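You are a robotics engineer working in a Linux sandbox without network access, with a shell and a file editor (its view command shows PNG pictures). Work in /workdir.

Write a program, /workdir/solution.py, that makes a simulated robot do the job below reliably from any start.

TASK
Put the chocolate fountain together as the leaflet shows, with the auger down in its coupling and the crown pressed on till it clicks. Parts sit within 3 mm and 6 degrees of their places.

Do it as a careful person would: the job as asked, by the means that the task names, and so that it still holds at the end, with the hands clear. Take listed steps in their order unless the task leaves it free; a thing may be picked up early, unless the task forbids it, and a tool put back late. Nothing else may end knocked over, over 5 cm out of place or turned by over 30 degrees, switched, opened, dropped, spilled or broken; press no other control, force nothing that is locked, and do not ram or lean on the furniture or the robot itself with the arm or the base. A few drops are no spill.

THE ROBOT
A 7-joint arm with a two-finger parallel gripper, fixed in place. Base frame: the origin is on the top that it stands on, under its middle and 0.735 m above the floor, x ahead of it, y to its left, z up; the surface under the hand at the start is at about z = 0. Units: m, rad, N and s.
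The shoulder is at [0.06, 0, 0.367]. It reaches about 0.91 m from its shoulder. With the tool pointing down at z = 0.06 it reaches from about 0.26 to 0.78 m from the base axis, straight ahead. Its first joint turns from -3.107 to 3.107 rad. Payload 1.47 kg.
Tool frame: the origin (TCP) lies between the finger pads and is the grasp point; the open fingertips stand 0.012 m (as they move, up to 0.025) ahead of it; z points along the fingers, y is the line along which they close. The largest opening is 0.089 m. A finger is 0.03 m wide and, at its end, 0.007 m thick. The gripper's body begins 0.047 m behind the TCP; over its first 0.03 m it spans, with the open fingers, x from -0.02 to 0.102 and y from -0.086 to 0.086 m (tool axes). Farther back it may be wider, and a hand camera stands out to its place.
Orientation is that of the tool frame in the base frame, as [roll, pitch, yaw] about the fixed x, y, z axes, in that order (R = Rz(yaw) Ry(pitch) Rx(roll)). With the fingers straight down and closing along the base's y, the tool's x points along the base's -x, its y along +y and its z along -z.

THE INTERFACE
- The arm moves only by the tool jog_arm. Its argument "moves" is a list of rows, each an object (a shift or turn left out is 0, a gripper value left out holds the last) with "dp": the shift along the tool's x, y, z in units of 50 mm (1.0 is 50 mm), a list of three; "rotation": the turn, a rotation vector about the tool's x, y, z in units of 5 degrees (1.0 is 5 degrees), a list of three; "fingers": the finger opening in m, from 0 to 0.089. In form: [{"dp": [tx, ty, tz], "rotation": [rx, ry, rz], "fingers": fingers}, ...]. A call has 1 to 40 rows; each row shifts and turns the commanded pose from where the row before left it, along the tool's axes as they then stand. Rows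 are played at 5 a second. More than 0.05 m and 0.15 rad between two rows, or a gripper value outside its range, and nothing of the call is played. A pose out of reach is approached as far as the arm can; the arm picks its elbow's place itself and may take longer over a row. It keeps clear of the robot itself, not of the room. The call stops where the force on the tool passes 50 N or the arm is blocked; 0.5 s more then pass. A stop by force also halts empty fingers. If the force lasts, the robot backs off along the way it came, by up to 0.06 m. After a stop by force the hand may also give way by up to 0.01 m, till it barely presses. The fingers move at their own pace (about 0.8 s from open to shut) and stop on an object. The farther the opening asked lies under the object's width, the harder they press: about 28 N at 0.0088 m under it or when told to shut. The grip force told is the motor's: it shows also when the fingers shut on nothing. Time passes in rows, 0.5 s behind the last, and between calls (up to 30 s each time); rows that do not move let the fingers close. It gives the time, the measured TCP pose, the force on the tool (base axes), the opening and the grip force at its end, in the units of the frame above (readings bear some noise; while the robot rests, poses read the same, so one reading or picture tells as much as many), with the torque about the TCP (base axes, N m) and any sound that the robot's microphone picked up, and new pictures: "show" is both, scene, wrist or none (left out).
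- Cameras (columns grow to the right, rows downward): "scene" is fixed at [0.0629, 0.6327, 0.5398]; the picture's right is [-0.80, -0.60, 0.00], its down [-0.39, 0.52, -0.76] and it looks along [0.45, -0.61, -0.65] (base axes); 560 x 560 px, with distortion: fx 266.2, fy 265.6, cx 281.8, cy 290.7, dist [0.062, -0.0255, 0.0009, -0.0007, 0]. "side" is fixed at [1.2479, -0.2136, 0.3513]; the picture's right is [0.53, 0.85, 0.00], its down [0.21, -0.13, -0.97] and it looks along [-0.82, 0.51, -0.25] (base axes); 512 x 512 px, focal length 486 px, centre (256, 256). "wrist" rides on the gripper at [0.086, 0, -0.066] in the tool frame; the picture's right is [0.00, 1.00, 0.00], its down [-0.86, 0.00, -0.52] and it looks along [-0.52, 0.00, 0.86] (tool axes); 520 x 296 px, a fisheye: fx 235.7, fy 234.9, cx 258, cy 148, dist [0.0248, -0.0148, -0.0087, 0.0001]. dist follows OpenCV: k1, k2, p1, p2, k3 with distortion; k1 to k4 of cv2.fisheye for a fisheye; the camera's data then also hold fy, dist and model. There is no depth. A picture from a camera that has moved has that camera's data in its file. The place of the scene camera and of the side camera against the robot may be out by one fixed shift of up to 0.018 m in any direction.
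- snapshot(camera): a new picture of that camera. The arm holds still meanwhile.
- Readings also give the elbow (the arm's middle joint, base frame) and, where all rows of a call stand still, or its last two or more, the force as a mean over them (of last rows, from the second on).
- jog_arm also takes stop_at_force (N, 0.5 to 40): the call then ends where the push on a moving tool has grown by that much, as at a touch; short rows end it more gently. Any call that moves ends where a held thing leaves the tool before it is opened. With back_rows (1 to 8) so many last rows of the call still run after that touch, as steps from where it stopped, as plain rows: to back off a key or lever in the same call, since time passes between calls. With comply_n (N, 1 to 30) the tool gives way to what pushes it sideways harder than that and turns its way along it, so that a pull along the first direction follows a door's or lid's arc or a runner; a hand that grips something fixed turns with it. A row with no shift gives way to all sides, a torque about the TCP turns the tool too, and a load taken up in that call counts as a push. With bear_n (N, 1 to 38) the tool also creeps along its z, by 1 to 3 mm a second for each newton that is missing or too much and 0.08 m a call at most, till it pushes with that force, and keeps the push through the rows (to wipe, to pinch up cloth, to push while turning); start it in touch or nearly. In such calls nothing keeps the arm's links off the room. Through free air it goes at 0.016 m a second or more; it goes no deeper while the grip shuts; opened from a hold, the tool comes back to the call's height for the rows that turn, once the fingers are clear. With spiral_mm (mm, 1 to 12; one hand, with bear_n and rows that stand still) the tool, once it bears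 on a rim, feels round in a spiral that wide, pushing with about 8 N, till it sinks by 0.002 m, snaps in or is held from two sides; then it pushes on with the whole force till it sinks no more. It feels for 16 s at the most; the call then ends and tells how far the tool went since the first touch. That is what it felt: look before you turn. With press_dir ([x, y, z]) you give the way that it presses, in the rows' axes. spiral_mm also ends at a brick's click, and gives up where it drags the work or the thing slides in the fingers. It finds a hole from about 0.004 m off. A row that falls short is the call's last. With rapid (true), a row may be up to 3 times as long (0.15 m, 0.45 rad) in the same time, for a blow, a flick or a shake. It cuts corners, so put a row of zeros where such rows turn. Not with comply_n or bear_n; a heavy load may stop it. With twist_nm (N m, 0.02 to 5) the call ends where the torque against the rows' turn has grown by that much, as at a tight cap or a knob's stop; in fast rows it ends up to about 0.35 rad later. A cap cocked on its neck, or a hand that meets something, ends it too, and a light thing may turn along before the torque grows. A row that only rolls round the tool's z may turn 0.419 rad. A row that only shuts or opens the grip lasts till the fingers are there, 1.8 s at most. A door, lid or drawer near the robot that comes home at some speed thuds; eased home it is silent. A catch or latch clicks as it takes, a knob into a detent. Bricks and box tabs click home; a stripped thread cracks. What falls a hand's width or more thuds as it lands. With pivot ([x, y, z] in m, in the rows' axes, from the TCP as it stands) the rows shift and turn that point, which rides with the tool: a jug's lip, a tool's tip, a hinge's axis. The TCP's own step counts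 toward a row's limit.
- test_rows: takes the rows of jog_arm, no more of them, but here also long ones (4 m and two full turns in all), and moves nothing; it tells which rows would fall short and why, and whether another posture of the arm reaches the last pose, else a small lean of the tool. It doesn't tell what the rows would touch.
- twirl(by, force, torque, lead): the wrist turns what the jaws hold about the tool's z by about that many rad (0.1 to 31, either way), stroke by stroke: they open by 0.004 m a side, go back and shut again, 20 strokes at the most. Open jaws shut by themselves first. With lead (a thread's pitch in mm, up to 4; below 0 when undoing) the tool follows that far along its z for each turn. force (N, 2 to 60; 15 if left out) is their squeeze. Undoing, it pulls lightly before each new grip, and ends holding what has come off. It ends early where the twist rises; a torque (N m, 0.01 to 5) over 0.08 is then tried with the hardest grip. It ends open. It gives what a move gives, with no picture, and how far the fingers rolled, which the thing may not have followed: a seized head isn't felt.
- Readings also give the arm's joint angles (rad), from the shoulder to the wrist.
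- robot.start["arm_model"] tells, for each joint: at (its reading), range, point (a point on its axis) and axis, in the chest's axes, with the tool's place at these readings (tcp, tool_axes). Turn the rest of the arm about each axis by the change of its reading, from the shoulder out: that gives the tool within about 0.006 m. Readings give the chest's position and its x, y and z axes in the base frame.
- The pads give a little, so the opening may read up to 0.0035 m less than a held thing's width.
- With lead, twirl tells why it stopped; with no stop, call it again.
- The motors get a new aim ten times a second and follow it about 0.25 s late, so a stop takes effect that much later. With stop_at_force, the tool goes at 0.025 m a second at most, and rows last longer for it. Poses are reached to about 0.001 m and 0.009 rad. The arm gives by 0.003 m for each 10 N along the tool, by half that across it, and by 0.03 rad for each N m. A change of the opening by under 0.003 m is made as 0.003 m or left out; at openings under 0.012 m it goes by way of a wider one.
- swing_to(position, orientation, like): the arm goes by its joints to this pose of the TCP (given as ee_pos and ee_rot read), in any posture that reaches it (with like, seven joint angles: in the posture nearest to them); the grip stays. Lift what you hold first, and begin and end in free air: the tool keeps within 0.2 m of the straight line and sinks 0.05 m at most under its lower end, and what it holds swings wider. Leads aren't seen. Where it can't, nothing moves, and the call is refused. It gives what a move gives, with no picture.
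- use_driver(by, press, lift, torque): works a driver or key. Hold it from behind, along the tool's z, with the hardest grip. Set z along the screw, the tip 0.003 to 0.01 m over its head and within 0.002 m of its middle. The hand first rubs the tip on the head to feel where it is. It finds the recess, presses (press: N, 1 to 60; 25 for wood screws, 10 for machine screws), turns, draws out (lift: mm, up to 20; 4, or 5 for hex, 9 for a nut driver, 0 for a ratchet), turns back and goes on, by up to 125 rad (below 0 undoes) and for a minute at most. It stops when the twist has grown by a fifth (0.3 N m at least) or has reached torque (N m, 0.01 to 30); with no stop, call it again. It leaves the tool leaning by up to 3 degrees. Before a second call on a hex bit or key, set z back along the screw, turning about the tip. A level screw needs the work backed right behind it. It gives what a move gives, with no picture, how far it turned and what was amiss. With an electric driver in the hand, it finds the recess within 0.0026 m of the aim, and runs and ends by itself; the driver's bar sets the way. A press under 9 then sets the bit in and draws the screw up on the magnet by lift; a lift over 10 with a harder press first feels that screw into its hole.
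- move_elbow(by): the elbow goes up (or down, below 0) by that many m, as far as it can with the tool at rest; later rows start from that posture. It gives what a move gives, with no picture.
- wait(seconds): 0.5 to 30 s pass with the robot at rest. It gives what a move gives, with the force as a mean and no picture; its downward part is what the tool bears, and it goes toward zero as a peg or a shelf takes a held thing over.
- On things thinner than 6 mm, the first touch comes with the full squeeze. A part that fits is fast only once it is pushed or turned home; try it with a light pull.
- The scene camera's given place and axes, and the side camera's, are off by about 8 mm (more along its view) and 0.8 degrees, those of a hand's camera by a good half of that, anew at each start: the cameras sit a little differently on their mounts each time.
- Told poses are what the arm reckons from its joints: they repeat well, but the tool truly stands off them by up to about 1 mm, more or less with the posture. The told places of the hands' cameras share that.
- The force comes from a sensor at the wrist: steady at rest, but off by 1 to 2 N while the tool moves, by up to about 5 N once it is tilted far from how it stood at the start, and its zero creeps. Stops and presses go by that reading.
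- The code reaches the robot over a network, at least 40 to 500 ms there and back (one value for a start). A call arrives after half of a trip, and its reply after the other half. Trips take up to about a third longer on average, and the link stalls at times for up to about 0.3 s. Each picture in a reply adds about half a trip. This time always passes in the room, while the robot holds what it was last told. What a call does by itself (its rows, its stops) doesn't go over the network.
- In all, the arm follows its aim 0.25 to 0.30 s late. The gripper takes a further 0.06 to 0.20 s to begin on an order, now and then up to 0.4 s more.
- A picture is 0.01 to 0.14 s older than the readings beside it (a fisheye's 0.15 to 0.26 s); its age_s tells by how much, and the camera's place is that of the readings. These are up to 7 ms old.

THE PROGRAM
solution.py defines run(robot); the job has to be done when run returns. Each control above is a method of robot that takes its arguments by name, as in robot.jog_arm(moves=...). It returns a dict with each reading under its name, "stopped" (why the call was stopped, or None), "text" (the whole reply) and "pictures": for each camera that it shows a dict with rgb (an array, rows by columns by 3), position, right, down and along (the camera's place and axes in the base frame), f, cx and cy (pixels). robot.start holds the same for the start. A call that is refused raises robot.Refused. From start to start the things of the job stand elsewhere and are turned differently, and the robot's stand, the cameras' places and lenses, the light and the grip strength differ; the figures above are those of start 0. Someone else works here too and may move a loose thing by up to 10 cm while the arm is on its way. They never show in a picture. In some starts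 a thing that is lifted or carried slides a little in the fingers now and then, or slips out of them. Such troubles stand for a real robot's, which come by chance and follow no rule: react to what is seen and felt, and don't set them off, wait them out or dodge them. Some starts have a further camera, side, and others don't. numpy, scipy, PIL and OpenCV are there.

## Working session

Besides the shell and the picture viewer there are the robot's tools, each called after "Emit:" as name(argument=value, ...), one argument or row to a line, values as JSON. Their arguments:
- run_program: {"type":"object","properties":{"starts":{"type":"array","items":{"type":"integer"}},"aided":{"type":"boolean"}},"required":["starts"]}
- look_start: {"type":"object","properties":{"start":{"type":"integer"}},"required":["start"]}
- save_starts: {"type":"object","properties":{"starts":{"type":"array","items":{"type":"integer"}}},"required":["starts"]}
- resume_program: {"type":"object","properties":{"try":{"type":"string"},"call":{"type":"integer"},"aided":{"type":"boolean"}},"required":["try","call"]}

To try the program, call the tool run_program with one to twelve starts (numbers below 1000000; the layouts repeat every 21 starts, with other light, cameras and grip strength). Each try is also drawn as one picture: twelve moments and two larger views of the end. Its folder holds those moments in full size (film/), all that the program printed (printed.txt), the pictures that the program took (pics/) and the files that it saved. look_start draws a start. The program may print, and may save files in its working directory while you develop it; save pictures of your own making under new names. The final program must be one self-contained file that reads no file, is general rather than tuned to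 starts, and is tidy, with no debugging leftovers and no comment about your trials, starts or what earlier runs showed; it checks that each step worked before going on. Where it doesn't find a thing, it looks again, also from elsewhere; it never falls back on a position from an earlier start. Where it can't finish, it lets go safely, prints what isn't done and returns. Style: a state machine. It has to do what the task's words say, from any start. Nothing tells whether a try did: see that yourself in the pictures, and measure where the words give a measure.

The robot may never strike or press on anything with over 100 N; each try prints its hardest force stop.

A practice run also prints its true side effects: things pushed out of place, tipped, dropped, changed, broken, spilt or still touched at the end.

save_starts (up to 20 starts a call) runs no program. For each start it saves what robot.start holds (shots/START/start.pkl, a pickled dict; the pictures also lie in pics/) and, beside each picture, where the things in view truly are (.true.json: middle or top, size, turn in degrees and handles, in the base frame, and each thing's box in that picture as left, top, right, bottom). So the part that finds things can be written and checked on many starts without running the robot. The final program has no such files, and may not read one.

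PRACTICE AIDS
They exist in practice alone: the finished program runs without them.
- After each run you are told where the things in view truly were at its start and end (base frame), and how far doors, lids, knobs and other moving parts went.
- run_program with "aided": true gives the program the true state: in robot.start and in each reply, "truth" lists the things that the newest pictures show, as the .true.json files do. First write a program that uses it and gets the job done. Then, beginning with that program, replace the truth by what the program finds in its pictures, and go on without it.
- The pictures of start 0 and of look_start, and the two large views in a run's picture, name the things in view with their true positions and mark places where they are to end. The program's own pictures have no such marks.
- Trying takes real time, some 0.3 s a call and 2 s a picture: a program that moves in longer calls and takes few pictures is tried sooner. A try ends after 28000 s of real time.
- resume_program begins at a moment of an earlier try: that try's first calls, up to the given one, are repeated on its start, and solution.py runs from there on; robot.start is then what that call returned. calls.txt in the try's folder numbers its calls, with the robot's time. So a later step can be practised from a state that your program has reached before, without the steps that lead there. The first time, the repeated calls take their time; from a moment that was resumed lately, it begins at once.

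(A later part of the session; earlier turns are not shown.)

```bash
cd /workdir; head -c 29000 src/30_job.py
```

```text
# ---------------------------------------------------------------- the job

LOOKING_DOWN = np.radians(31)
SURVEY_SPOTS = [(0.38, -0.07), (0.35, -0.33), (0.45, 0.22), (0.55, -0.15)]
IN_FINGERS = (0.0004, 0.0004, 0.004, 0.03, 0.03)
ON_AXIS = (0.0007, 0.0007, 0.008, 0.02, 0.02)
TWISTS = np.radians([0, 7, -7, 16, -16, 28, -28, 42])
HEADINGS = 36
LIFT = 0.031
MOST_VISITS = 9


@dataclass
class Hold:
    """How a part sits in the fingers: its foot and its axes (z up, x along its square) in tool axes."""
    part: Part
    foot: np.ndarray
    frame: np.ndarray

    @classmethod
    def planned(cls, part, lean):
        """The hold in which the lowest corner of the leaning pads is at the part's grip depth."""
        frame, slope = tool_axes(0, lean).T, np.tan(abs(lean)) + 1e-6
        inward = np.clip(0.002 * (1 / slope - slope), -0.004, PAD_HALF_WIDTH)
        side = 1 if lean >= 0 else -1
        grip = np.array([-side * PAD_HALF_WIDTH, 0, fingertip(part.width)]) + side * inward * frame[:, 0]
        return cls(part, grip - (part.shape.height - part.depth) * frame[:, 2], frame)

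    def tool_pose(self, foot, frame):
        axes = frame @ self.frame.T
        return foot - axes @ self.foot, axes

    def body(self, place, axes):
        return Body(self.part.shape, place + axes @ self.foot, axes @ self.frame[:, 2])

    def balls(self):
        shape, size = self.part.shape, min(0.012, self.part.shape.radius)
        heights = np.linspace(size, shape.height - size, 2 + int(shape.height / 0.03))
        centres = np.array([(shape.radius - size) * level(a) + z * UP for z in heights for a in around(16)])
        return np.column_stack([self.foot + centres @ self.frame.T, np.full(len(centres), size + 0.001)])


class Job:
    """The state machine. Each state is a method that returns the next state.

    survey -> see_fountain -> grasp -> carry -> seat -> inspect -> grasp ... -> press_crown -> finish.
    A state that fails raises Trouble; `recover` then leads through put_back, review or search to a new grasp.
    """

    def __init__(self, robot):
        self.robot, self.arm = robot, Arm(robot)
        self.mount, self.tint, self.overviews = 0 * MOUNT_DOUBTS, np.ones(3), []
        self.axis, self.leaflet = None, None
        self.shaft_turn, self.shaft_seen_at = 0.0, None
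        self.loose, self.home = {}, None
        self.fitted, self.clicked = 0, False
        self.hold, self.way_out = None, None
        self.setbacks = 0

    def run(self):
        state, visits = self.survey, Counter()
        while state:
            visits[state, self.fitted] += 1
            if visits[state, self.fitted] > MOST_VISITS:
                state = self.finish
            try:
                state = state()
            except (Trouble, self.robot.Refused) as trouble:
                print(f"{state.__name__}, {self.part.name}: {trouble}")
                state = None if state == self.finish else self.recover(state)

    # ---- what is known

    @property
    def part(self):
        return LEAFLET_ORDER[min(self.fitted, len(LEAFLET_ORDER) - 1)]

    @property
    def fountain(self):
        return Body(FOUNTAINS[self.fitted], self.axis)

    @property
    def held(self):
        return self.hold.body(self.arm.place, self.arm.axes)

    def others(self):
        return [body for name, body in self.loose.items() if name != self.part.name]

    def room(self, work=None):
        """The things on the table; `work` is the part or the fountain that the hand may come close to."""
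        layers = [Body(part.shape, self.axis + part.seat * UP) for part in LEAFLET_ORDER[:self.fitted]]
        fountain = [(*self.axis[:2], 0.085, 0.0, 0.06), (*self.axis[:2], 0.063, 0.0, 0.076), (*self.axis[:2], 0.008, 0.0, 0.1)]
        fountain += [post for body in layers for post in body.posts()]
        own = self.loose[self.part.name].posts() if self.part.name in self.loose and not self.hold else []
        rest = [post for body in self.others() for post in body.posts()]
        if work == "fountain":
            return Room(rest, fountain + own, self.leaflet)
        on_fountain = own and flat_distance(own[0], self.axis) < 0.06
        return Room(rest, fountain + own, self.leaflet) if on_fountain else Room(rest + fountain, own, self.leaflet)

    def gripping(self):
        return abs(self.arm.gap - self.part.width) < 0.006

    def check_grip(self):
        if not self.gripping():
            raise Trouble("it is not in the fingers")

    # ---- looking

    def picture(self):
        self.arm.rest()
        picture = self.robot.snapshot(camera="wrist")["pictures"]["wrist"]
        return View(picture, self.arm, self.mount, self.tint)

    def look(self, target, distance, room, facing=None, unlike=(), slant=0.0):
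        """A picture from over a target, if possible facing one way, and turned against some other pictures."""
        routes, costs = [], []
        for lean in np.radians([0, 15, 30]):
            for heading in around(16) + (facing or 0.0):
                axes = tool_axes(heading, LOOKING_DOWN + lean)
                eye = target + distance * (UP - np.tan(lean + 0.12) * level(heading))
                routes.append([(eye - axes @ CAMERA_IN_TOOL, axes)])
                alike = sum(max(0, 1 + np.cos(heading - bearing(view.axes[:, 0]))) for view in unlike)
                askew = 0 if facing is None else abs(wrap(heading - facing, np.pi))
                costs.append(3 * abs(lean - slant) + 0.3 * alike + 2 * askew)
        if self.arm.gap < OPEN - 0.004:
            self.arm.fingers(OPEN)
        self.arm.begin(self.arm.plans(routes, room, costs), room)
        return self.picture()

    def look_twice(self, target, distance):
        first = self.look(target + 0.03 * UP, distance, self.room())
        return [first, self.look(target + 0.03 * UP, distance + 0.06, self.room(), unlike=[first] * 2)]

    def learn_mount(self, views, bodies):
        """Works out how the camera sits from the places at which these pictures show the same things."""
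        for reach in (0.016, 0.005):
            found = [(view, name, spot(view, body.shape, body.foot, reach, most=1))
                     for view in views for name, body in bodies.items() if steep(view, body.top)]
            sightings = [entry for entry in found if entry[2].match > CLEAR_MATCH]
            if len(sightings) < 8:
                raise Trouble("too few things show clearly")
            self.mount, places = calibrate(sightings, self.mount)
            for view in views:
                view.remount(self.mount)
            for name, place in places.items():
                bodies[name].foot = at_height(place, bodies[name].foot[2])

    def name_parts(self, views, reach):
        """Finds the loose parts that are still missing, the big ones first."""
        for part in sorted(LEAFLET_ORDER, key=lambda part: -part.shape.radius):
            if part.name not in self.loose:
                body = find(views, part.shape, self.axis + TRAY_FLOOR * UP, reach, [self.fountain, *self.loose.values()])
                self.loose.update({part.name: body} if body else {})

    # ---- states: finding things

    def find_base(self, room):
        """Finds the base from high up and makes sure of it from right above. Returns the two pictures."""
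        for x, y in SURVEY_SPOTS:
            first = self.look(np.array([x, y, 0.0]), 0.62, room, facing=0.0)
            self.tint = self.tint * first.balance()
            base = spot(first, BASE, np.array([x, y, 0.0]), 0.5)
            if base.match > GOOD_MATCH:
                leaflet = find_leaflet(first, base.foot)
                second = self.look(base.foot, 0.5, room, facing=leaflet and bearing(leaflet[1]))
                base = spot(second, BASE, base.foot, 0.03)
                if base.match > GOOD_MATCH:
                    self.axis = at_height(base.foot, 0)
                    return [first, second]
        raise Trouble("the base is not to be seen")

    def survey(self):
        """Finds the base, the leaflet and the parts from above."""
        high, low = (Room([(0.45, 0.0, 1.2, -1.0, top)], []) for top in (0.29, 0.18))
        self.arm.shift(max(0.0, 0.4 - self.arm.place[2]) * UP)
        views = self.find_base(high)
        leaflet = find_leaflet(views[1], self.axis)
        if leaflet is None or abs(views[1].axes[:, 1] @ leaflet[1]) > 0.6:
            views.append(self.look(self.axis, 0.5, high, facing=leaflet and bearing(leaflet[1]), unlike=views[1:]))
            leaflet = find_leaflet(views[2], self.axis) or leaflet
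        if leaflet is None:
            raise Trouble("the leaflet is not to be seen")
        self.leaflet = low.leaflet = leaflet
        along = np.cross(leaflet[1], UP)
        for way in (-0.26, 0.26):
            views.append(self.look(self.axis + way * along - 0.02 * leaflet[1], 0.37, low, unlike=views[1:]))
        base, self.loose = self.fountain, {}
        rough = {part.name: best_of(spot(view, part.shape, self.axis + TRAY_FLOOR * UP, 0.45) for view in views[-2:])
                 for part in (BASIN, LARGE, MEDIUM, SIEVE, SMALL, CROWN, COUPLING)}
        self.learn_mount(views, {"base": base, **rough})
        self.axis = base.foot
        self.name_parts(views[1:], 0.5)
        for way in (-0.16, 0.16, 0.32, -0.32):
            if len(self.loose) < len(LEAFLET_ORDER):
                views.append(self.look(self.axis + way * along, 0.44, low, unlike=views[2:]))
                self.learn_mount(views, {"base": base, **self.loose})
                self.name_parts(views[1:], 0.55)
        missing = [part.name for part in LEAFLET_ORDER if part.name not in self.loose]
        if missing:
            raise Trouble(f"not to be seen: {', '.join(missing)}")
        self.overviews = views
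        return self.see_fountain

    def see_fountain(self):
        """Measures where the fountain stands and how its shaft is turned; the first time, also the camera's mount."""
        shape, views = FOUNTAINS[self.fitted], []
        for _ in range(7):
            views.append(self.look(self.fountain.top, 0.135, self.room(), unlike=views[-1:] * 2))
            body = spot(views[-1], shape, self.axis, 0.015)
            if body.match < GOOD_MATCH or flat_distance(body.foot, self.axis) > 0.012:
                self.find_fountain()
                views = []
            elif len(views) == 3 or self.fitted > 2:
                break
        else:
            raise Trouble("the fountain does not show clearly")
        if self.overviews:
            self.learn_mount(self.overviews + views, {"base": self.fountain, **self.loose})
            self.overviews = []
        self.axis = at_height(np.median([spot(view, shape, self.axis, 0.015).foot for view in views], 0), 0)
        self.see_shaft(views)
        return self.next_step()

    def see_shaft(self, views):
        """Measures how the square shaft, or the square hole of the coupling on it, is turned."""
        turns = [square_turn(view, self.fountain.top, 0.0055 if self.fitted < 2 else 0.007) for view in views]
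        self.shaft_turn = min(turns, key=lambda angle: np.abs(wrap(np.array(turns) - angle, np.pi / 2)).sum())
        self.shaft_seen_at = self.axis

    def find_fountain(self):
        """Looks for the fountain from farther off, after it has been moved."""
        self.arm.shift(0.1 * UP)
        for distance in (0.36, 0.48):
            body = find(self.look_twice(self.axis, distance), FOUNTAINS[self.fitted], self.axis, distance / 2)
            if body:
                self.axis = at_height(body.foot, 0)
                return
        raise Trouble("the fountain is not to be seen")

    def search(self):
        """Looks for the part around its last known place, then along both trays."""
        last = self.loose.pop(self.part.name).foot if self.part.name in self.loose else self.axis
        along = np.cross(self.leaflet[1], UP)
        for middle in (at_height(last, 0), *(self.axis + way * along for way in (0, -0.28, 0.28))):
            views = self.look_twice(middle, 0.3)
            body = find(views, self.part.shape, middle + TRAY_FLOOR * UP, 0.3, [self.fountain, *self.others()])
            if body:
                self.loose[self.part.name] = body
                return self.grasp
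        raise Trouble("it is not to be seen")

    # ---- states: fitting a part

    def next_step(self):
        if self.fitted < len(LEAFLET_ORDER):
            return self.grasp if self.part.name in self.loose else self.search
        return self.finish if self.clicked else self.press_crown

    def seat_plans(self, hold):
        """Ways to look at the fountain past or through the held part, and to lower that onto its seat."""
        part, below = hold.part, self.fountain
        hover = self.axis + (part.entry + 0.028) * UP
        lead = below.placed(below.shape.points[below.shape.points[:, 2] >= min(below.shape.points[:, 2].max(), part.entry)])
        routes, offset = [], None
        for angle in self.shaft_turn + around(4) if part.square else around(24):
            frame = turn(angle * UP)
            place, axes = hold.tool_pose(hover, frame)
            ahead = np.cross(UP, axes[:, 1])
            if offset is None:
                offsets = np.arange(-0.06, 0.031, 0.003)
                hidden = [Body(part.shape, hover + shift * ahead).hides(place + axes @ CAMERA_IN_TOOL + shift * ahead, lead)
                          for shift in offsets]
                offset = offsets[np.argmin(np.convolve(np.mean(hidden, 1), [1, 1, 1], "same")[1:-1]
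                                           + 4 * np.abs(offsets[1:-1])) + 1]
            stops = [self.axis + z * UP for z in np.linspace(hover[2], part.seat, 3)]
            routes.append([hold.tool_pose(foot, frame) for foot in [hover + offset * ahead, *stops]])
        return self.arm.plans(routes, self.room("fountain"), gap=part.width, load=hold.balls(), at_work=True)

    def grasp_plans(self, body):
        """Ways to take the part, each with its hold, that leave a way to put it on the fountain."""
        part, options = self.part, []
        for rank, lean in enumerate(np.radians(part.leans)):
            if options and options[0][0].cost < 0.3 * rank:
                break
            hold = Hold.planned(part, lean)
            onward = self.seat_plans(hold)
            poses = [hold.tool_pose(body.foot, body.frame @ turn(angle * UP)) for angle in around(HEADINGS)]
            for along_fingers in (False, True) if onward else ():
                routes = [[(place + (part.depth + 0.04) * (-axes[:, 2] if along_fingers else body.up), axes),
                           (place, axes), (place + LIFT * body.up, axes)] for place, axes in poses]
                cost = 0.3 * (rank + along_fingers) + onward[0].cost + self.attempt_bias(HEADINGS)
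                cost += [4 * self.hidden_share(body, route[:2]) for route in routes]
                plans = self.arm.plans(routes, self.room(), cost, gap=part.opening, at_work=True)
                options = sorted(options + [(plan, hold) for plan in plans[:4]], key=lambda option: option[0].cost)
        return options

    def hidden_share(self, body, poses):
        """How much of a body's top the other parts would hide from the camera in the worse of some tool poses."""
        points = body.top + np.array([0.012 * level(angle) for angle in around(6)])
        tall = [other for other in self.others() if other.top[2] > body.top[2] + 0.02]
        return max([other.hides(place + axes @ CAMERA_IN_TOOL, points).mean() for place, axes in poses for other in tall],
                   default=0.0)

    def attempt_bias(self, count):
        """A small cost on each heading that changes with every setback, so that a new try differs."""
        return 0.25 * min(self.setbacks, 1) * np.cos(around(count) + 2.4 * self.setbacks)

    def grasp(self):
        """Takes the part, looking at it from before the fingers, between them and after they close."""
        part, arm, known = self.part, self.arm, self.loose[self.part.name]
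        arm.fingers(part.opening)
        options = self.grasp_plans(known)
        plan = arm.begin([plan for plan, _ in options], self.room())
        hold, axes = next(hold for option, hold in options if option is plan), plan.route[0][1]

        view = self.picture()
        body = spot(view, part.shape, at_height(known.top, known.foot[2]), 0.03, self.others(), 5, part is AUGER)
        if body.match < 0.8 * GOOD_MATCH:
            raise Trouble("it is not where it was")
        self.loose[part.name] = body
        if flat_distance(body.top, known.top) > 0.007 or angle_between(body.up, known.up) > np.radians(3):
            return self.grasp
        square = square_turn(view, at_height(body.foot, TRAY_RIM), 0.15, "teal") if part is AUGER else 0.0
        self.way_out = plan.route[0][0] - plan.route[1][0]
        grip = hold.foot + part.shape.height * hold.frame[:, 2]
        arm.go(body.top - axes @ grip + self.way_out, axes)
        arm.go(body.top - axes @ grip + 0.003 * UP, step=0.01, stop_at_force=7)

        view = self.picture()
        body = fit(view, body, window=5)
        if body.match < 0.7 * GOOD_MATCH or flat_distance(body.top, self.loose[part.name].top) > 0.003:
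            raise Trouble("it has moved")
        square = square_turn(view, body.top, 0.007) if part is COUPLING else square
        arm.bring(grip, body.top, within=0.001, tries=1)
        arm.fingers(part.width - 0.012)

        view = self.picture()
        self.check_grip()
        centred = Body(part.shape, body.foot - arm.axes[:, 1] * (arm.axes[:, 1] @ (body.top - arm.place)), body.up)
        gripped = fit(view, centred, (0.001, 0.001, 1e-6, 1e-6, 1e-6))
        self.take_hold(gripped if gripped.match > GOOD_MATCH else centred, body.frame @ turn(square * UP))
        if flat_distance(body.foot, self.axis) > 0.06:
            self.home = self.held.foot, square
        return self.lift

    def take_hold(self, body, frame):
        arm = self.arm
        self.hold = Hold(self.part, arm.axes.T @ (body.foot - arm.place), arm.axes.T @ frame)
        arm.load = self.hold.balls()

    def under_plate(self, foot):
        """Whether the part, lifted straight up from there, would catch under the robot's plate."""
        shape = self.part.shape
        return shape.height < PLATE[0, 2] and plate_gap(at_height(foot, PLATE[:, 2].mean())) < shape.radius + 0.008

    def way_clear_of_plate(self, foot):
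        """The shortest level shift that takes a low part out from under the robot's plate."""
        radius, room = self.part.shape.radius, self.room()
        shifts = np.array([length * level(angle) for length in np.arange(0, 0.08, 0.005) for angle in around(16)])
        gaps = [room.gaps(at_height(foot, z) + shifts, with_work=False) - radius for z in (0.02, PLATE[:, 2].mean())]
        return shifts[np.argmax(np.minimum(np.min(gaps, 0), 0.012) - 0.1 * np.linalg.norm(shifts, axis=1))]

    def lift(self):
        """Lifts the part clear and checks how it sits in the fingers."""
        arm, held = self.arm, self.held
        if flat_distance(held.foot, self.axis) < 0.06:
            arm.go(arm.aim[0] + (self.part.entry + 0.02 - held.foot[2]) * UP, stop_at_force=15)
        else:
            top = arm.aim[0][2] + LIFT
            if self.under_plate(held.foot):
                arm.go(arm.aim[0] + 0.013 * UP)
                arm.go(arm.aim[0] + self.way_clear_of_plate(held.foot), step=0.015)
            arm.go(arm.aim[0] + (top - arm.aim[0][2]) * held.up, step=0.012)
        self.way_out = None
        if self.check_hold(self.picture()) and self.setbacks < 3:
            raise Trouble("it slid in the fingers")
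        return self.carry

    def check_hold(self, view):
        """Measures the part in the fingers again; tells whether it has slid."""
        self.check_grip()
        before = self.held
        fits = [fit(view, before, IN_FINGERS, window=4, start=-drop * UP) for drop in (0, 0.004, 0.008)]
        body = max(fits, key=lambda body: body.match + MATCH_NOISE * (abs(body.top[2] - before.top[2]) < 0.0028))
        if body.match < 0.7 * GOOD_MATCH or angle_between(body.up, before.up) > np.radians(4):
            raise Trouble("it has turned in the fingers")
        slid = body.top[2] < before.top[2] - 0.0028 or flat_distance(body.top, before.top) > 0.0015
        body = Body(before.shape, before.foot + slid * (body.top - before.top), before.up)
        if self.part is AUGER and flat_distance(body.foot, self.axis) > 0.1:
            body = leaning(view, body)
        self.take_hold(body, tipping(before.up, body.up) @ self.arm.axes @ self.hold.frame)
        return slid

    def carry(self):
        """Takes the part over the fountain and looks at both."""
        plan = self.arm.begin(self.seat_plans(self.hold), self.room("fountain"))
        view = self.picture()
        self.check_hold(view)
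        seen = self.fountain_past_part(view)
        if seen.match < GOOD_MATCH or self.part.square and flat_distance(seen.foot, self.shaft_seen_at) > 0.02:
            raise Trouble("the fountain is not where it was")
        moved, self.axis = flat_distance(seen.foot, self.axis), at_height(seen.foot, 0)
        if moved > 0.005:
            return self.carry
        self.arm.go(*plan.route[1])
        return self.seat

    def fountain_past_part(self, view):
        """The fountain as it shows past the held part. The basin leaves just the shaft to be seen, through its hole."""
        if self.part is BASIN:
            return Body(BASE, self.axis, match=painted(view, self.fountain, SHAFT_PAINT))
        seen = refit(view, self.fountain, [self.held])
        if seen.match > CLEAR_MATCH:
            return seen
        elsewhere = spot(view, self.fountain.shape, self.axis, 0.12, [self.held], most=8)
        return elsewhere if elsewhere.match > seen.match + MATCH_NOISE else seen

    def lower(self, seat, entry, twists):
        """Lowers the held part onto a seat. Where it sticks, it feels for the hole and is turned a little."""
        arm, foot, start = self.arm, self.hold.foot, self.arm.aim[1]
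        for twist in twists:
            arm.bring(foot, at_height(seat, entry + 0.005), turn(twist * UP) @ start)
            for _ in range(3):
                arm.shift((seat[2] - 0.003 - self.held.foot[2]) * UP, step=0.003, stop_at_force=4)
                self.check_grip()
                left = self.held.foot[2] - seat[2]
                if left < 0.005:
                    if left > 0.0015:
                        arm.bear(7)
                    return
                arm.bear(8, spiral_mm=3)
                self.check_grip()
                if self.held.foot[2] - seat[2] > left - 0.002 or flat_distance(self.held.foot, seat) > (0.006 if self.part.square else 0.012):
                    break
            arm.go(arm.aim[0] + (entry + 0.005 - self.held.foot[2]) * UP, stop_at_force=15)
        raise Trouble("it does not go down to its seat")

    def let_go(self):
        arm, part = self.arm, self.part
        self.loose[part.name] = Body(part.shape, self.held.foot)
        arm.fingers(part.width + 0.015)
        self.hold, arm.load = None, NO_LOAD
        self.way_out = -0.06 * arm.axes[:, 2] if part in (SIEVE, LARGE, MEDIUM, SMALL) else (part.depth + 0.03) * UP
        self.withdraw()

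    def withdraw(self):
        way_out, self.way_out = self.way_out, None
        if way_out is not None:
            self.arm.shift(way_out, step=0.02)

    def seat(self):
        part = self.part
        self.arm.sounds.clear()
        self.lower(self.axis + part.seat * UP, part.entry, TWISTS if part.square else [0.0, 0.0])
        self.let_go()
        return self.inspect

    def in_place(self, body):
        return abs(body.foot[2] - self.part.seat) < 0.0055 and angle_between(body.up, UP) < np.radians(5)

    def on_axis(self, view, heights):
        """The part as it shows best on the fountain's axis, tried at several heights."""
        fits = [fit(view, Body(self.part.shape, self.axis + z * UP), ON_AXIS, [self.fountain], window=4) for z in heights]
        body = max(fits, key=lambda body: body.match + MATCH_NOISE * self.in_place(body))
        body.match *= painted(view, body)
        return body

    def count_in(self, views):
        """Takes the part as fitted."""
        self.loose.pop(self.part.name, None)
        self.fitted, self.setbacks = self.fitted + 1, 0
        if self.part is AUGER:
            self.see_shaft(views)
        return self.next_step()

    def inspect(self):
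        """Checks in a picture that the part sits where the leaflet shows it."""
        view = self.picture()
        whole = refit(view, Body(FOUNTAINS[self.fitted + 1], self.axis))
        if whole.match > GOOD_MATCH:
            self.axis = at_height(whole.foot, 0)
            body = self.on_axis(view, [self.part.seat, self.part.seat + 0.012])
            if body.match > GOOD_MATCH and self.in_place(body):
                return self.count_in([view])
        return self.review

    def press_crown(self):
        """Presses in the crown's cup with the fingers nearly shut, harder and harder, till it clicks."""
        arm, gap = self.arm, 0.012
        arm.fingers(gap)
        tips, crown = fingertip(gap) * UP, Body(CROWN.shape, self.axis + CROWN.seat * UP)
        routes = [[(crown.top + (fingertip(gap) + z) * UP, tool_axes(heading, 0)) for z in (0.035, -0.016)]
                  for heading in around(12)]
        room = self.room("fountain")
        arm.begin(arm.plans(routes, room, self.attempt_bias(len(routes)), at_work=True), room)
        seen = refit(self.picture(), crown)
        if seen.match < GOOD_MATCH or flat_distance(seen.foot, self.axis) > 0.005:
            raise Trouble("the crown is not where it was")
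        self.way_out = 0.05 * UP
        arm.bring(tips, seen.top - 0.002 * UP, within=0.0006)
        if not arm.shift(-0.018 * UP, step=0.002, stop_at_force=3):
            raise Trouble("the fingers missed the crown")
        touch = arm.place
        for force in (10, 18, 26, 32, 38):
            if "snap" in arm.sounds or flat_distance(arm.place, touch) > 0.006:
                break
            arm.bear(force, at_height(touch - arm.place, 0))
        else:
            if "snap" not in arm.sounds:
                arm.shift(-0.002 * UP, step=0.0005)
        self.clicked = "snap" in arm.sounds
        if not self.clicked:
            raise Trouble("the crown did not click")
        self.withdraw()
        return self.see_fountain

    # ---- states: after a setback

    def recover(self, state):
        """Chooses how to go on after a state has failed."""
        self.setbacks += 1
        if self.clicked:
            return self.finish
        if self.fitted == len(LEAFLET_ORDER):
            self.fitted -= 1
            self.loose[CROWN.name] = Body(CROWN.shape, self.axis + CROWN.seat * UP)
        if self.hold and not self.gripping():
            self.loose[self.part.name] = Body(self.part.shape, at_height(self.held.foot, TRAY_FLOOR))
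            self.hold, self.arm.load, self.way_out = None, NO_LOAD, self.way_out if state == self.lift else 0.03 * UP
        if self.hold:
            return self.put_back
        if self.shaft_seen_at is None:
            return self.survey
        return self.back_off

    def back_off(self):
        """Opens the fingers, draws them away and looks at things anew."""
        self.arm.fingers(max(self.arm.gap, self.part.opening))
        self.withdraw()
        last = self.loose.get(self.part.name)
        return self.review if last is None or flat_distance(last.foot, self.axis) < 0.13 else self.search

    def put_back(self):
        """Stands the held part where it came from, to take it anew."""
        part, arm, (home, square) = self.part, self.arm, self.home
        entry = SOCKET_TOP if part is AUGER else home[2] + 0.01
        away = flat_distance(self.held.foot, home) > 0.08
        if flat_distance(self.held.foot, self.axis) < 0.03:
            arm.go(arm.aim[0] + max(0.0, part.entry + 0.02 - self.held.foot[2]) * UP, stop_at_force=15)
        if self.under_plate(home):
            home = home + self.way_clear_of_plate(home)
        if away:
            angles = square + around(4) if part is AUGER else around(24)
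            routes = [[self.hold.tool_pose(at_height(home, z), turn(angle * UP)) for z in (entry + 0.025, home[2])]
                      for angle in angles]
            arm.begin(arm.plans(routes, self.room(), at_work=True), self.room())
        if part is AUGER:
            before = self.hold.frame[:, 2]
            self.check_hold(self.picture())
            if angle_between(before, self.hold.frame[:, 2]) > 0.01:
                return self.carry
            self.lower(home, entry, TWISTS)
        else:
            arm.go(arm.aim[0] + at_height(home - self.held.foot, 0))
            arm.shift((home[2] - 0.004 - self.held.foot[2]) * UP, step=0.004, stop_at_force=4)
        self.let_go()
        self.
```

```bash
cd /workdir; tail -c +28900 src/30_job.py; echo ------; cat dev/logwrap.py; echo -----; cat dev/lib.py; cat dev/mk.sh; cat dev/sum.sh
```

```text
] - 0.004 - self.held.foot[2]) * UP, step=0.004, stop_at_force=4)
        self.let_go()
        self.loose[part.name].foot[2] = home[2]
        return self.see_fountain if away else self.grasp

    def review(self):
        """Looks from two sides whether the part is on the fountain: in its place, or stuck above it."""
        part, views = self.part, []
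        for _ in range(2):
            views.append(self.look(self.axis + (part.entry + part.shape.height) * UP, 0.14, self.room(),
                                   unlike=views * 2, slant=np.radians(15)))
        whole = best_of(spot(view, shape, self.axis, 0.1) for view in views for shape in FOUNTAINS[self.fitted:][:2])
        if whole.match < GOOD_MATCH:
            return self.see_fountain
        self.axis = at_height(whole.foot, 0)
        first, second = (self.on_axis(view, np.arange(part.seat, part.entry + 0.012, 0.006)) for view in views)
        if first.match + second.match < 2 * CLEAR_MATCH or abs(first.foot[2] - second.foot[2]) > 0.006:
            return self.search
        self.loose[part.name] = best_of([first, second])
        return self.count_in(views) if self.in_place(self.loose[part.name]) else self.grasp

    def finish(self):
        """Lets go, takes the hand clear and tells how things stand."""
        undone = [part.name for part in LEAFLET_ORDER[self.fitted:]]
        if undone or not self.clicked:
            print("Not done:", ", ".join([f"the {name} is not fitted" for name in undone] or ["the crown has not clicked"]))
        else:
            print("The fountain is together and its crown has clicked.")
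        if self.hold and self.gripping():
            self.arm.shift(-self.held.foot[2] * UP, step=0.005, stop_at_force=4)
            self.let_go()
        self.withdraw()
        self.arm.shift(0.04 * UP)


def run(robot):
    Job(robot).run()
------


# ======== development logging ========
np.set_printoptions(precision=4,suppress=True,linewidth=200)
import pickle,builtins,traceback,time as _time
LOGF=open('log.txt','w')
def log(*a,**k): builtins.print(*a,**k,file=LOGF,flush=True)
def print(*a): builtins.print(*[str(x)[:160] for x in a]); log('PRINT',*a)
NAMES={'chocolate fountain base':'base','fountain basin':'basin','drive coupling':'drive coupling','auger':'auger','fountain tower':'tower','lump sieve':'lump sieve','large tier':'large tier','medium tier':'medium tier','small tier':'small tier','fountain crown':'crown','chocolate fountain leaflet':'leaflet'}
def mm(v): return np.round(np.array(v)*1000,1).tolist()
class Log:
    def __init__(s,r): s.r=r; s.start=r.start; s.Refused=r.Refused; s.T={}; s.n=0; s.job=None; s.inh=None; s.q=None; s.state=''; s.t=0; s.tr(r.start)
    def foot(s,n):
        t=s.T[n]; return np.array([*t['centre'][:2],t['foot_top_z'][0]])
    def tr(s,o):
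        J=s.job; held=J.part.name if J and J.hold else None
        if not held: s.inh=None
        for t in o.get('truth') or []:
            if t['name'] in NAMES:
                n=NAMES[t['name']]; old=s.T.get(n); s.T[n]=t
                if n==held:
                    c=J.arm.axes.T@(np.array(t['centre'])-J.arm.place) if 'ee_pos' not in o else Rotation.from_euler('xyz',o['ee_rot']).as_matrix().T@(np.array(t['centre'])-o['ee_pos'])
                    if s.inh is not None and np.linalg.norm(c-s.inh)>0.0028: log('EVENT inhand',n,s.n,s.t,mm(c-s.inh),'tilt',t['tilt'],t['centre'],'gap',o.get('finger_gap'),o.get('stopped')); s.inh=c
                    if s.inh is None: s.inh=c
                elif old is not None and np.linalg.norm(np.array(old['centre'])-t['centre'])>0.0035: log('EVENT moved',n,s.n,s.t,old['centre'],t['centre'],old['yaw'],t['yaw'],t['tilt'],'tcp',o.get('ee_pos'))
    def __getattr__(s,n):
        def f(**k):
            try: o=getattr(s.r,n)(**k)
            except s.Refused as e:
                log('  REFUSED',n,s.q,'->',np.array(k.get('like',[])),np.array(k.get('position',[])),e); raise
            s.n+=1; s.t=o.get('t',s.t); s.tr(o); s.q=o.get('joint angles',s.q)
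            known=('t','ee_pos','ee_rot','force','mean force','wrist_torque','finger_gap','grasp_force','joint angles','elbow','chest position','chest axes','stopped','text','pictures','truth','taken',"joints allow a turn about the tool's z of")
            ex={a:b for a,b in o.items() if a not in known and not a.startswith('stopped in') and a!='every row is in reach'}
            opt={a:b for a,b in k.items() if a not in('moves','show','position','orientation','like','press_dir')}
            if n=='swing_to': opt=np.round(s.q,2).tolist(),'dq %.2f'%np.abs(np.array(s.q)-k['like']).max()
            if n=='snapshot':
                a=s.job.arm; pickle.dump(dict(pic=o['pictures']['wrist'],p=a.place,R=a.axes,gap=a.gap,q=a.joints,truth=dict(s.T),mount=s.job.mount,tint=s.job.tint),open(f'{s.n:03d}_{s.state}_{s.job.part.name.split()[-1] if s.job.part.name.split()[-1]!="tier" else s.job.part.name.split()[0]}.pkl','wb')); log(f'  #{s.n} snap')
            elif 'ee_pos' in o: log(f"  #{s.n} {n[:5]} {opt or ''} t{o['t']} p{o['ee_pos']} F{o['force']} g{o['finger_gap']}",(o['stopped'] or '')[:60],ex or '')
            elif ex: log(f'  #{s.n}',n,ex)
            return o
        return f
def _wrap(name):
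    f=getattr(Job,name)
    def g(self):
        r=self.robot; r.state=name; part=self.part.name; log('STATE',name,part,'t',r.t,'#',r.n,'cpu %.0f'%_time.process_time())
        try: return f(self)
        finally:
            if r.T and self.axis is not None and 'base' in r.T:
                msg=['axis',mm((self.axis-r.foot('base'))[:2])]
                if name in('survey','see_fountain') and not self.fitted: msg+=[{k:mm((b.foot-r.foot(k))[:2]) for k,b in self.loose.items() if k in r.T},'mount',mm(self.mount)]
                if name=='see_fountain': msg+=['turn %.1f'%wrap(np.degrees(self.shaft_turn)-r.T['base']['yaw'],90)]
                if self.hold and part in r.T:
                    h=self.held; msg+=['held',mm((h.foot+h.top)/2-r.T[part]['centre']),'tilt',r.T[part]['tilt']]
                    if self.part.square: msg+=['sq %.1f'%wrap(np.degrees(bearing(self.arm.axes@self.hold.frame[:,0]))-r.T[part]['yaw'],90)]
                if name in('inspect','review','press_crown') and part in r.T: msg+=['foot',mm(r.foot(part)-at_height(r.foot('base'),0)),'tilt',r.T[part]['tilt']]
                log('  ERR',name,part,*msg)
    g.__name__=name; setattr(Job,name,g)
for _n in 'survey see_fountain search grasp lift carry seat inspect press_crown back_off put_back review finish'.split():
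    if hasattr(Job,_n): _wrap(_n)
def run(robot):
    r=Log(robot); r.job=Job(r)
    try: r.job.run()
    except Exception: log(traceback.format_exc()); builtins.print(traceback.format_exc()[-600:])
-----
import glob,pickle,time,sys
for _f in sorted(glob.glob('/workdir/src/*.py')): exec(compile(open(_f).read(),_f,'exec'))
sys.path.insert(0,'/workdir'); from mont import mont
np.set_printoptions(precision=2,suppress=True,linewidth=200)
P=dict(basin=BASIN,coupling=COUPLING,auger=AUGER,tower=TOWER,sieve=SIEVE,large=LARGE,medium=MEDIUM,small=SMALL,crown=CROWN)
SH={'base':BASE,**{k:p.shape for k,p in P.items()}}
def tfoot(v,n): t=v.T[n]; return np.array([*t['centre'][:2],t['foot_top_z'][0]])
def draw(v,bodies,others=(),scale=3,crop=None,gain=1.0):
    im=cv2.resize(np.clip(v.rgb[:,:,::-1]*gain,0,255).astype(np.uint8),None,fx=scale,fy=scale,interpolation=cv2.INTER_CUBIC)
    for b in bodies:
        pts=b.foot+b.shape.points@b.frame.T; seen=v.shows(pts,[b,*others])
        for p,s in zip(v.project(pts),seen): cv2.circle(im,tuple(np.round((p+.5)*scale-.5).astype(int).tolist()),1 if s else 0,(0,255,0) if s else (0,0,255),-1)
    if crop is not None:
        c=np.round(v.project(bodies[0].top)*scale).astype(int); im=cv2.copyMakeBorder(im,*[crop]*4,cv2.BORDER_CONSTANT); c=np.clip(c,0,[520*scale,296*scale]); im=im[c[1]:c[1]+2*crop,c[0]:c[0]+2*crop].copy()
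    return im
TN={'coupling':'drive coupling','sieve':'lump sieve','large':'large tier','medium':'medium tier','small':'small tier'}
import re,types,functools
CHAIN=Chain(pickle.load(open('/workdir/shots/0/start.pkl','rb')))
@functools.cache
def joints_of(d):
    Q={}; q=np.zeros(7)
    for l in open(d+'/log.txt'):
        m=re.match(r"  #(\d+) swing \((\[.*?\])",l)
        if m: q=eval(m[2])
        m=re.match(r"  #(\d+) snap",l)
        if m: Q[int(m[1])]=q
    return Q
def load2(f,mount=None,tint=None):
    d=pickle.load(open(f,'rb')); q=d['q'] if 'q' in d else joints_of(f.rsplit('/',1)[0])[int(f.split('/')[-1][:3])]
    arm=types.SimpleNamespace(place=d['p'],axes=d['R'],gap=d['gap'],joints=np.array(q),chain=CHAIN)
    m=d['mount'] if mount is None else mount; m=np.r_[m,np.zeros(13-len(m))]
    v=View(d['pic'],arm,m,d.get('tint',np.ones(3)) if tint is None else tint); v.T=dict(d['truth']); v.name=f; v.rgb=d['pic']['rgb']
    for k,n in TN.items():
        if n in v.T: v.T[k]=v.T[n]
    return v
def label(im,t): cv2.putText(im,t,(4,16),0,0.5,(0,255,255),1); return im
def grid(ims,cols,out='/tmp/a.png'):
    ims=list(ims)+[0*ims[0]]*(-len(ims)%cols); cv2.imwrite(out,np.vstack([np.hstack(ims[i:i+cols]) for i in range(0,len(ims),cols)]))
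#!/bin/sh
cd /workdir
if [ "$1" = final ]; then cat src/*.py > solution.py; else cat src/*.py dev/logwrap.py > solution.py; fi
python -m py_compile solution.py && wc -l solution.py
#!/bin/sh
cd /workdir
for d in runs/$1_start*; do echo "== $d"; grep -E "^(PRINT|EVENT|  REFUSED|Traceback)" $d/log.txt | grep -vE "EVENT moved crown|has clicked" | grep -vE "EVENT inhand.*None$" | cut -c1-${2:-170} | head -${3:-8}; done
```

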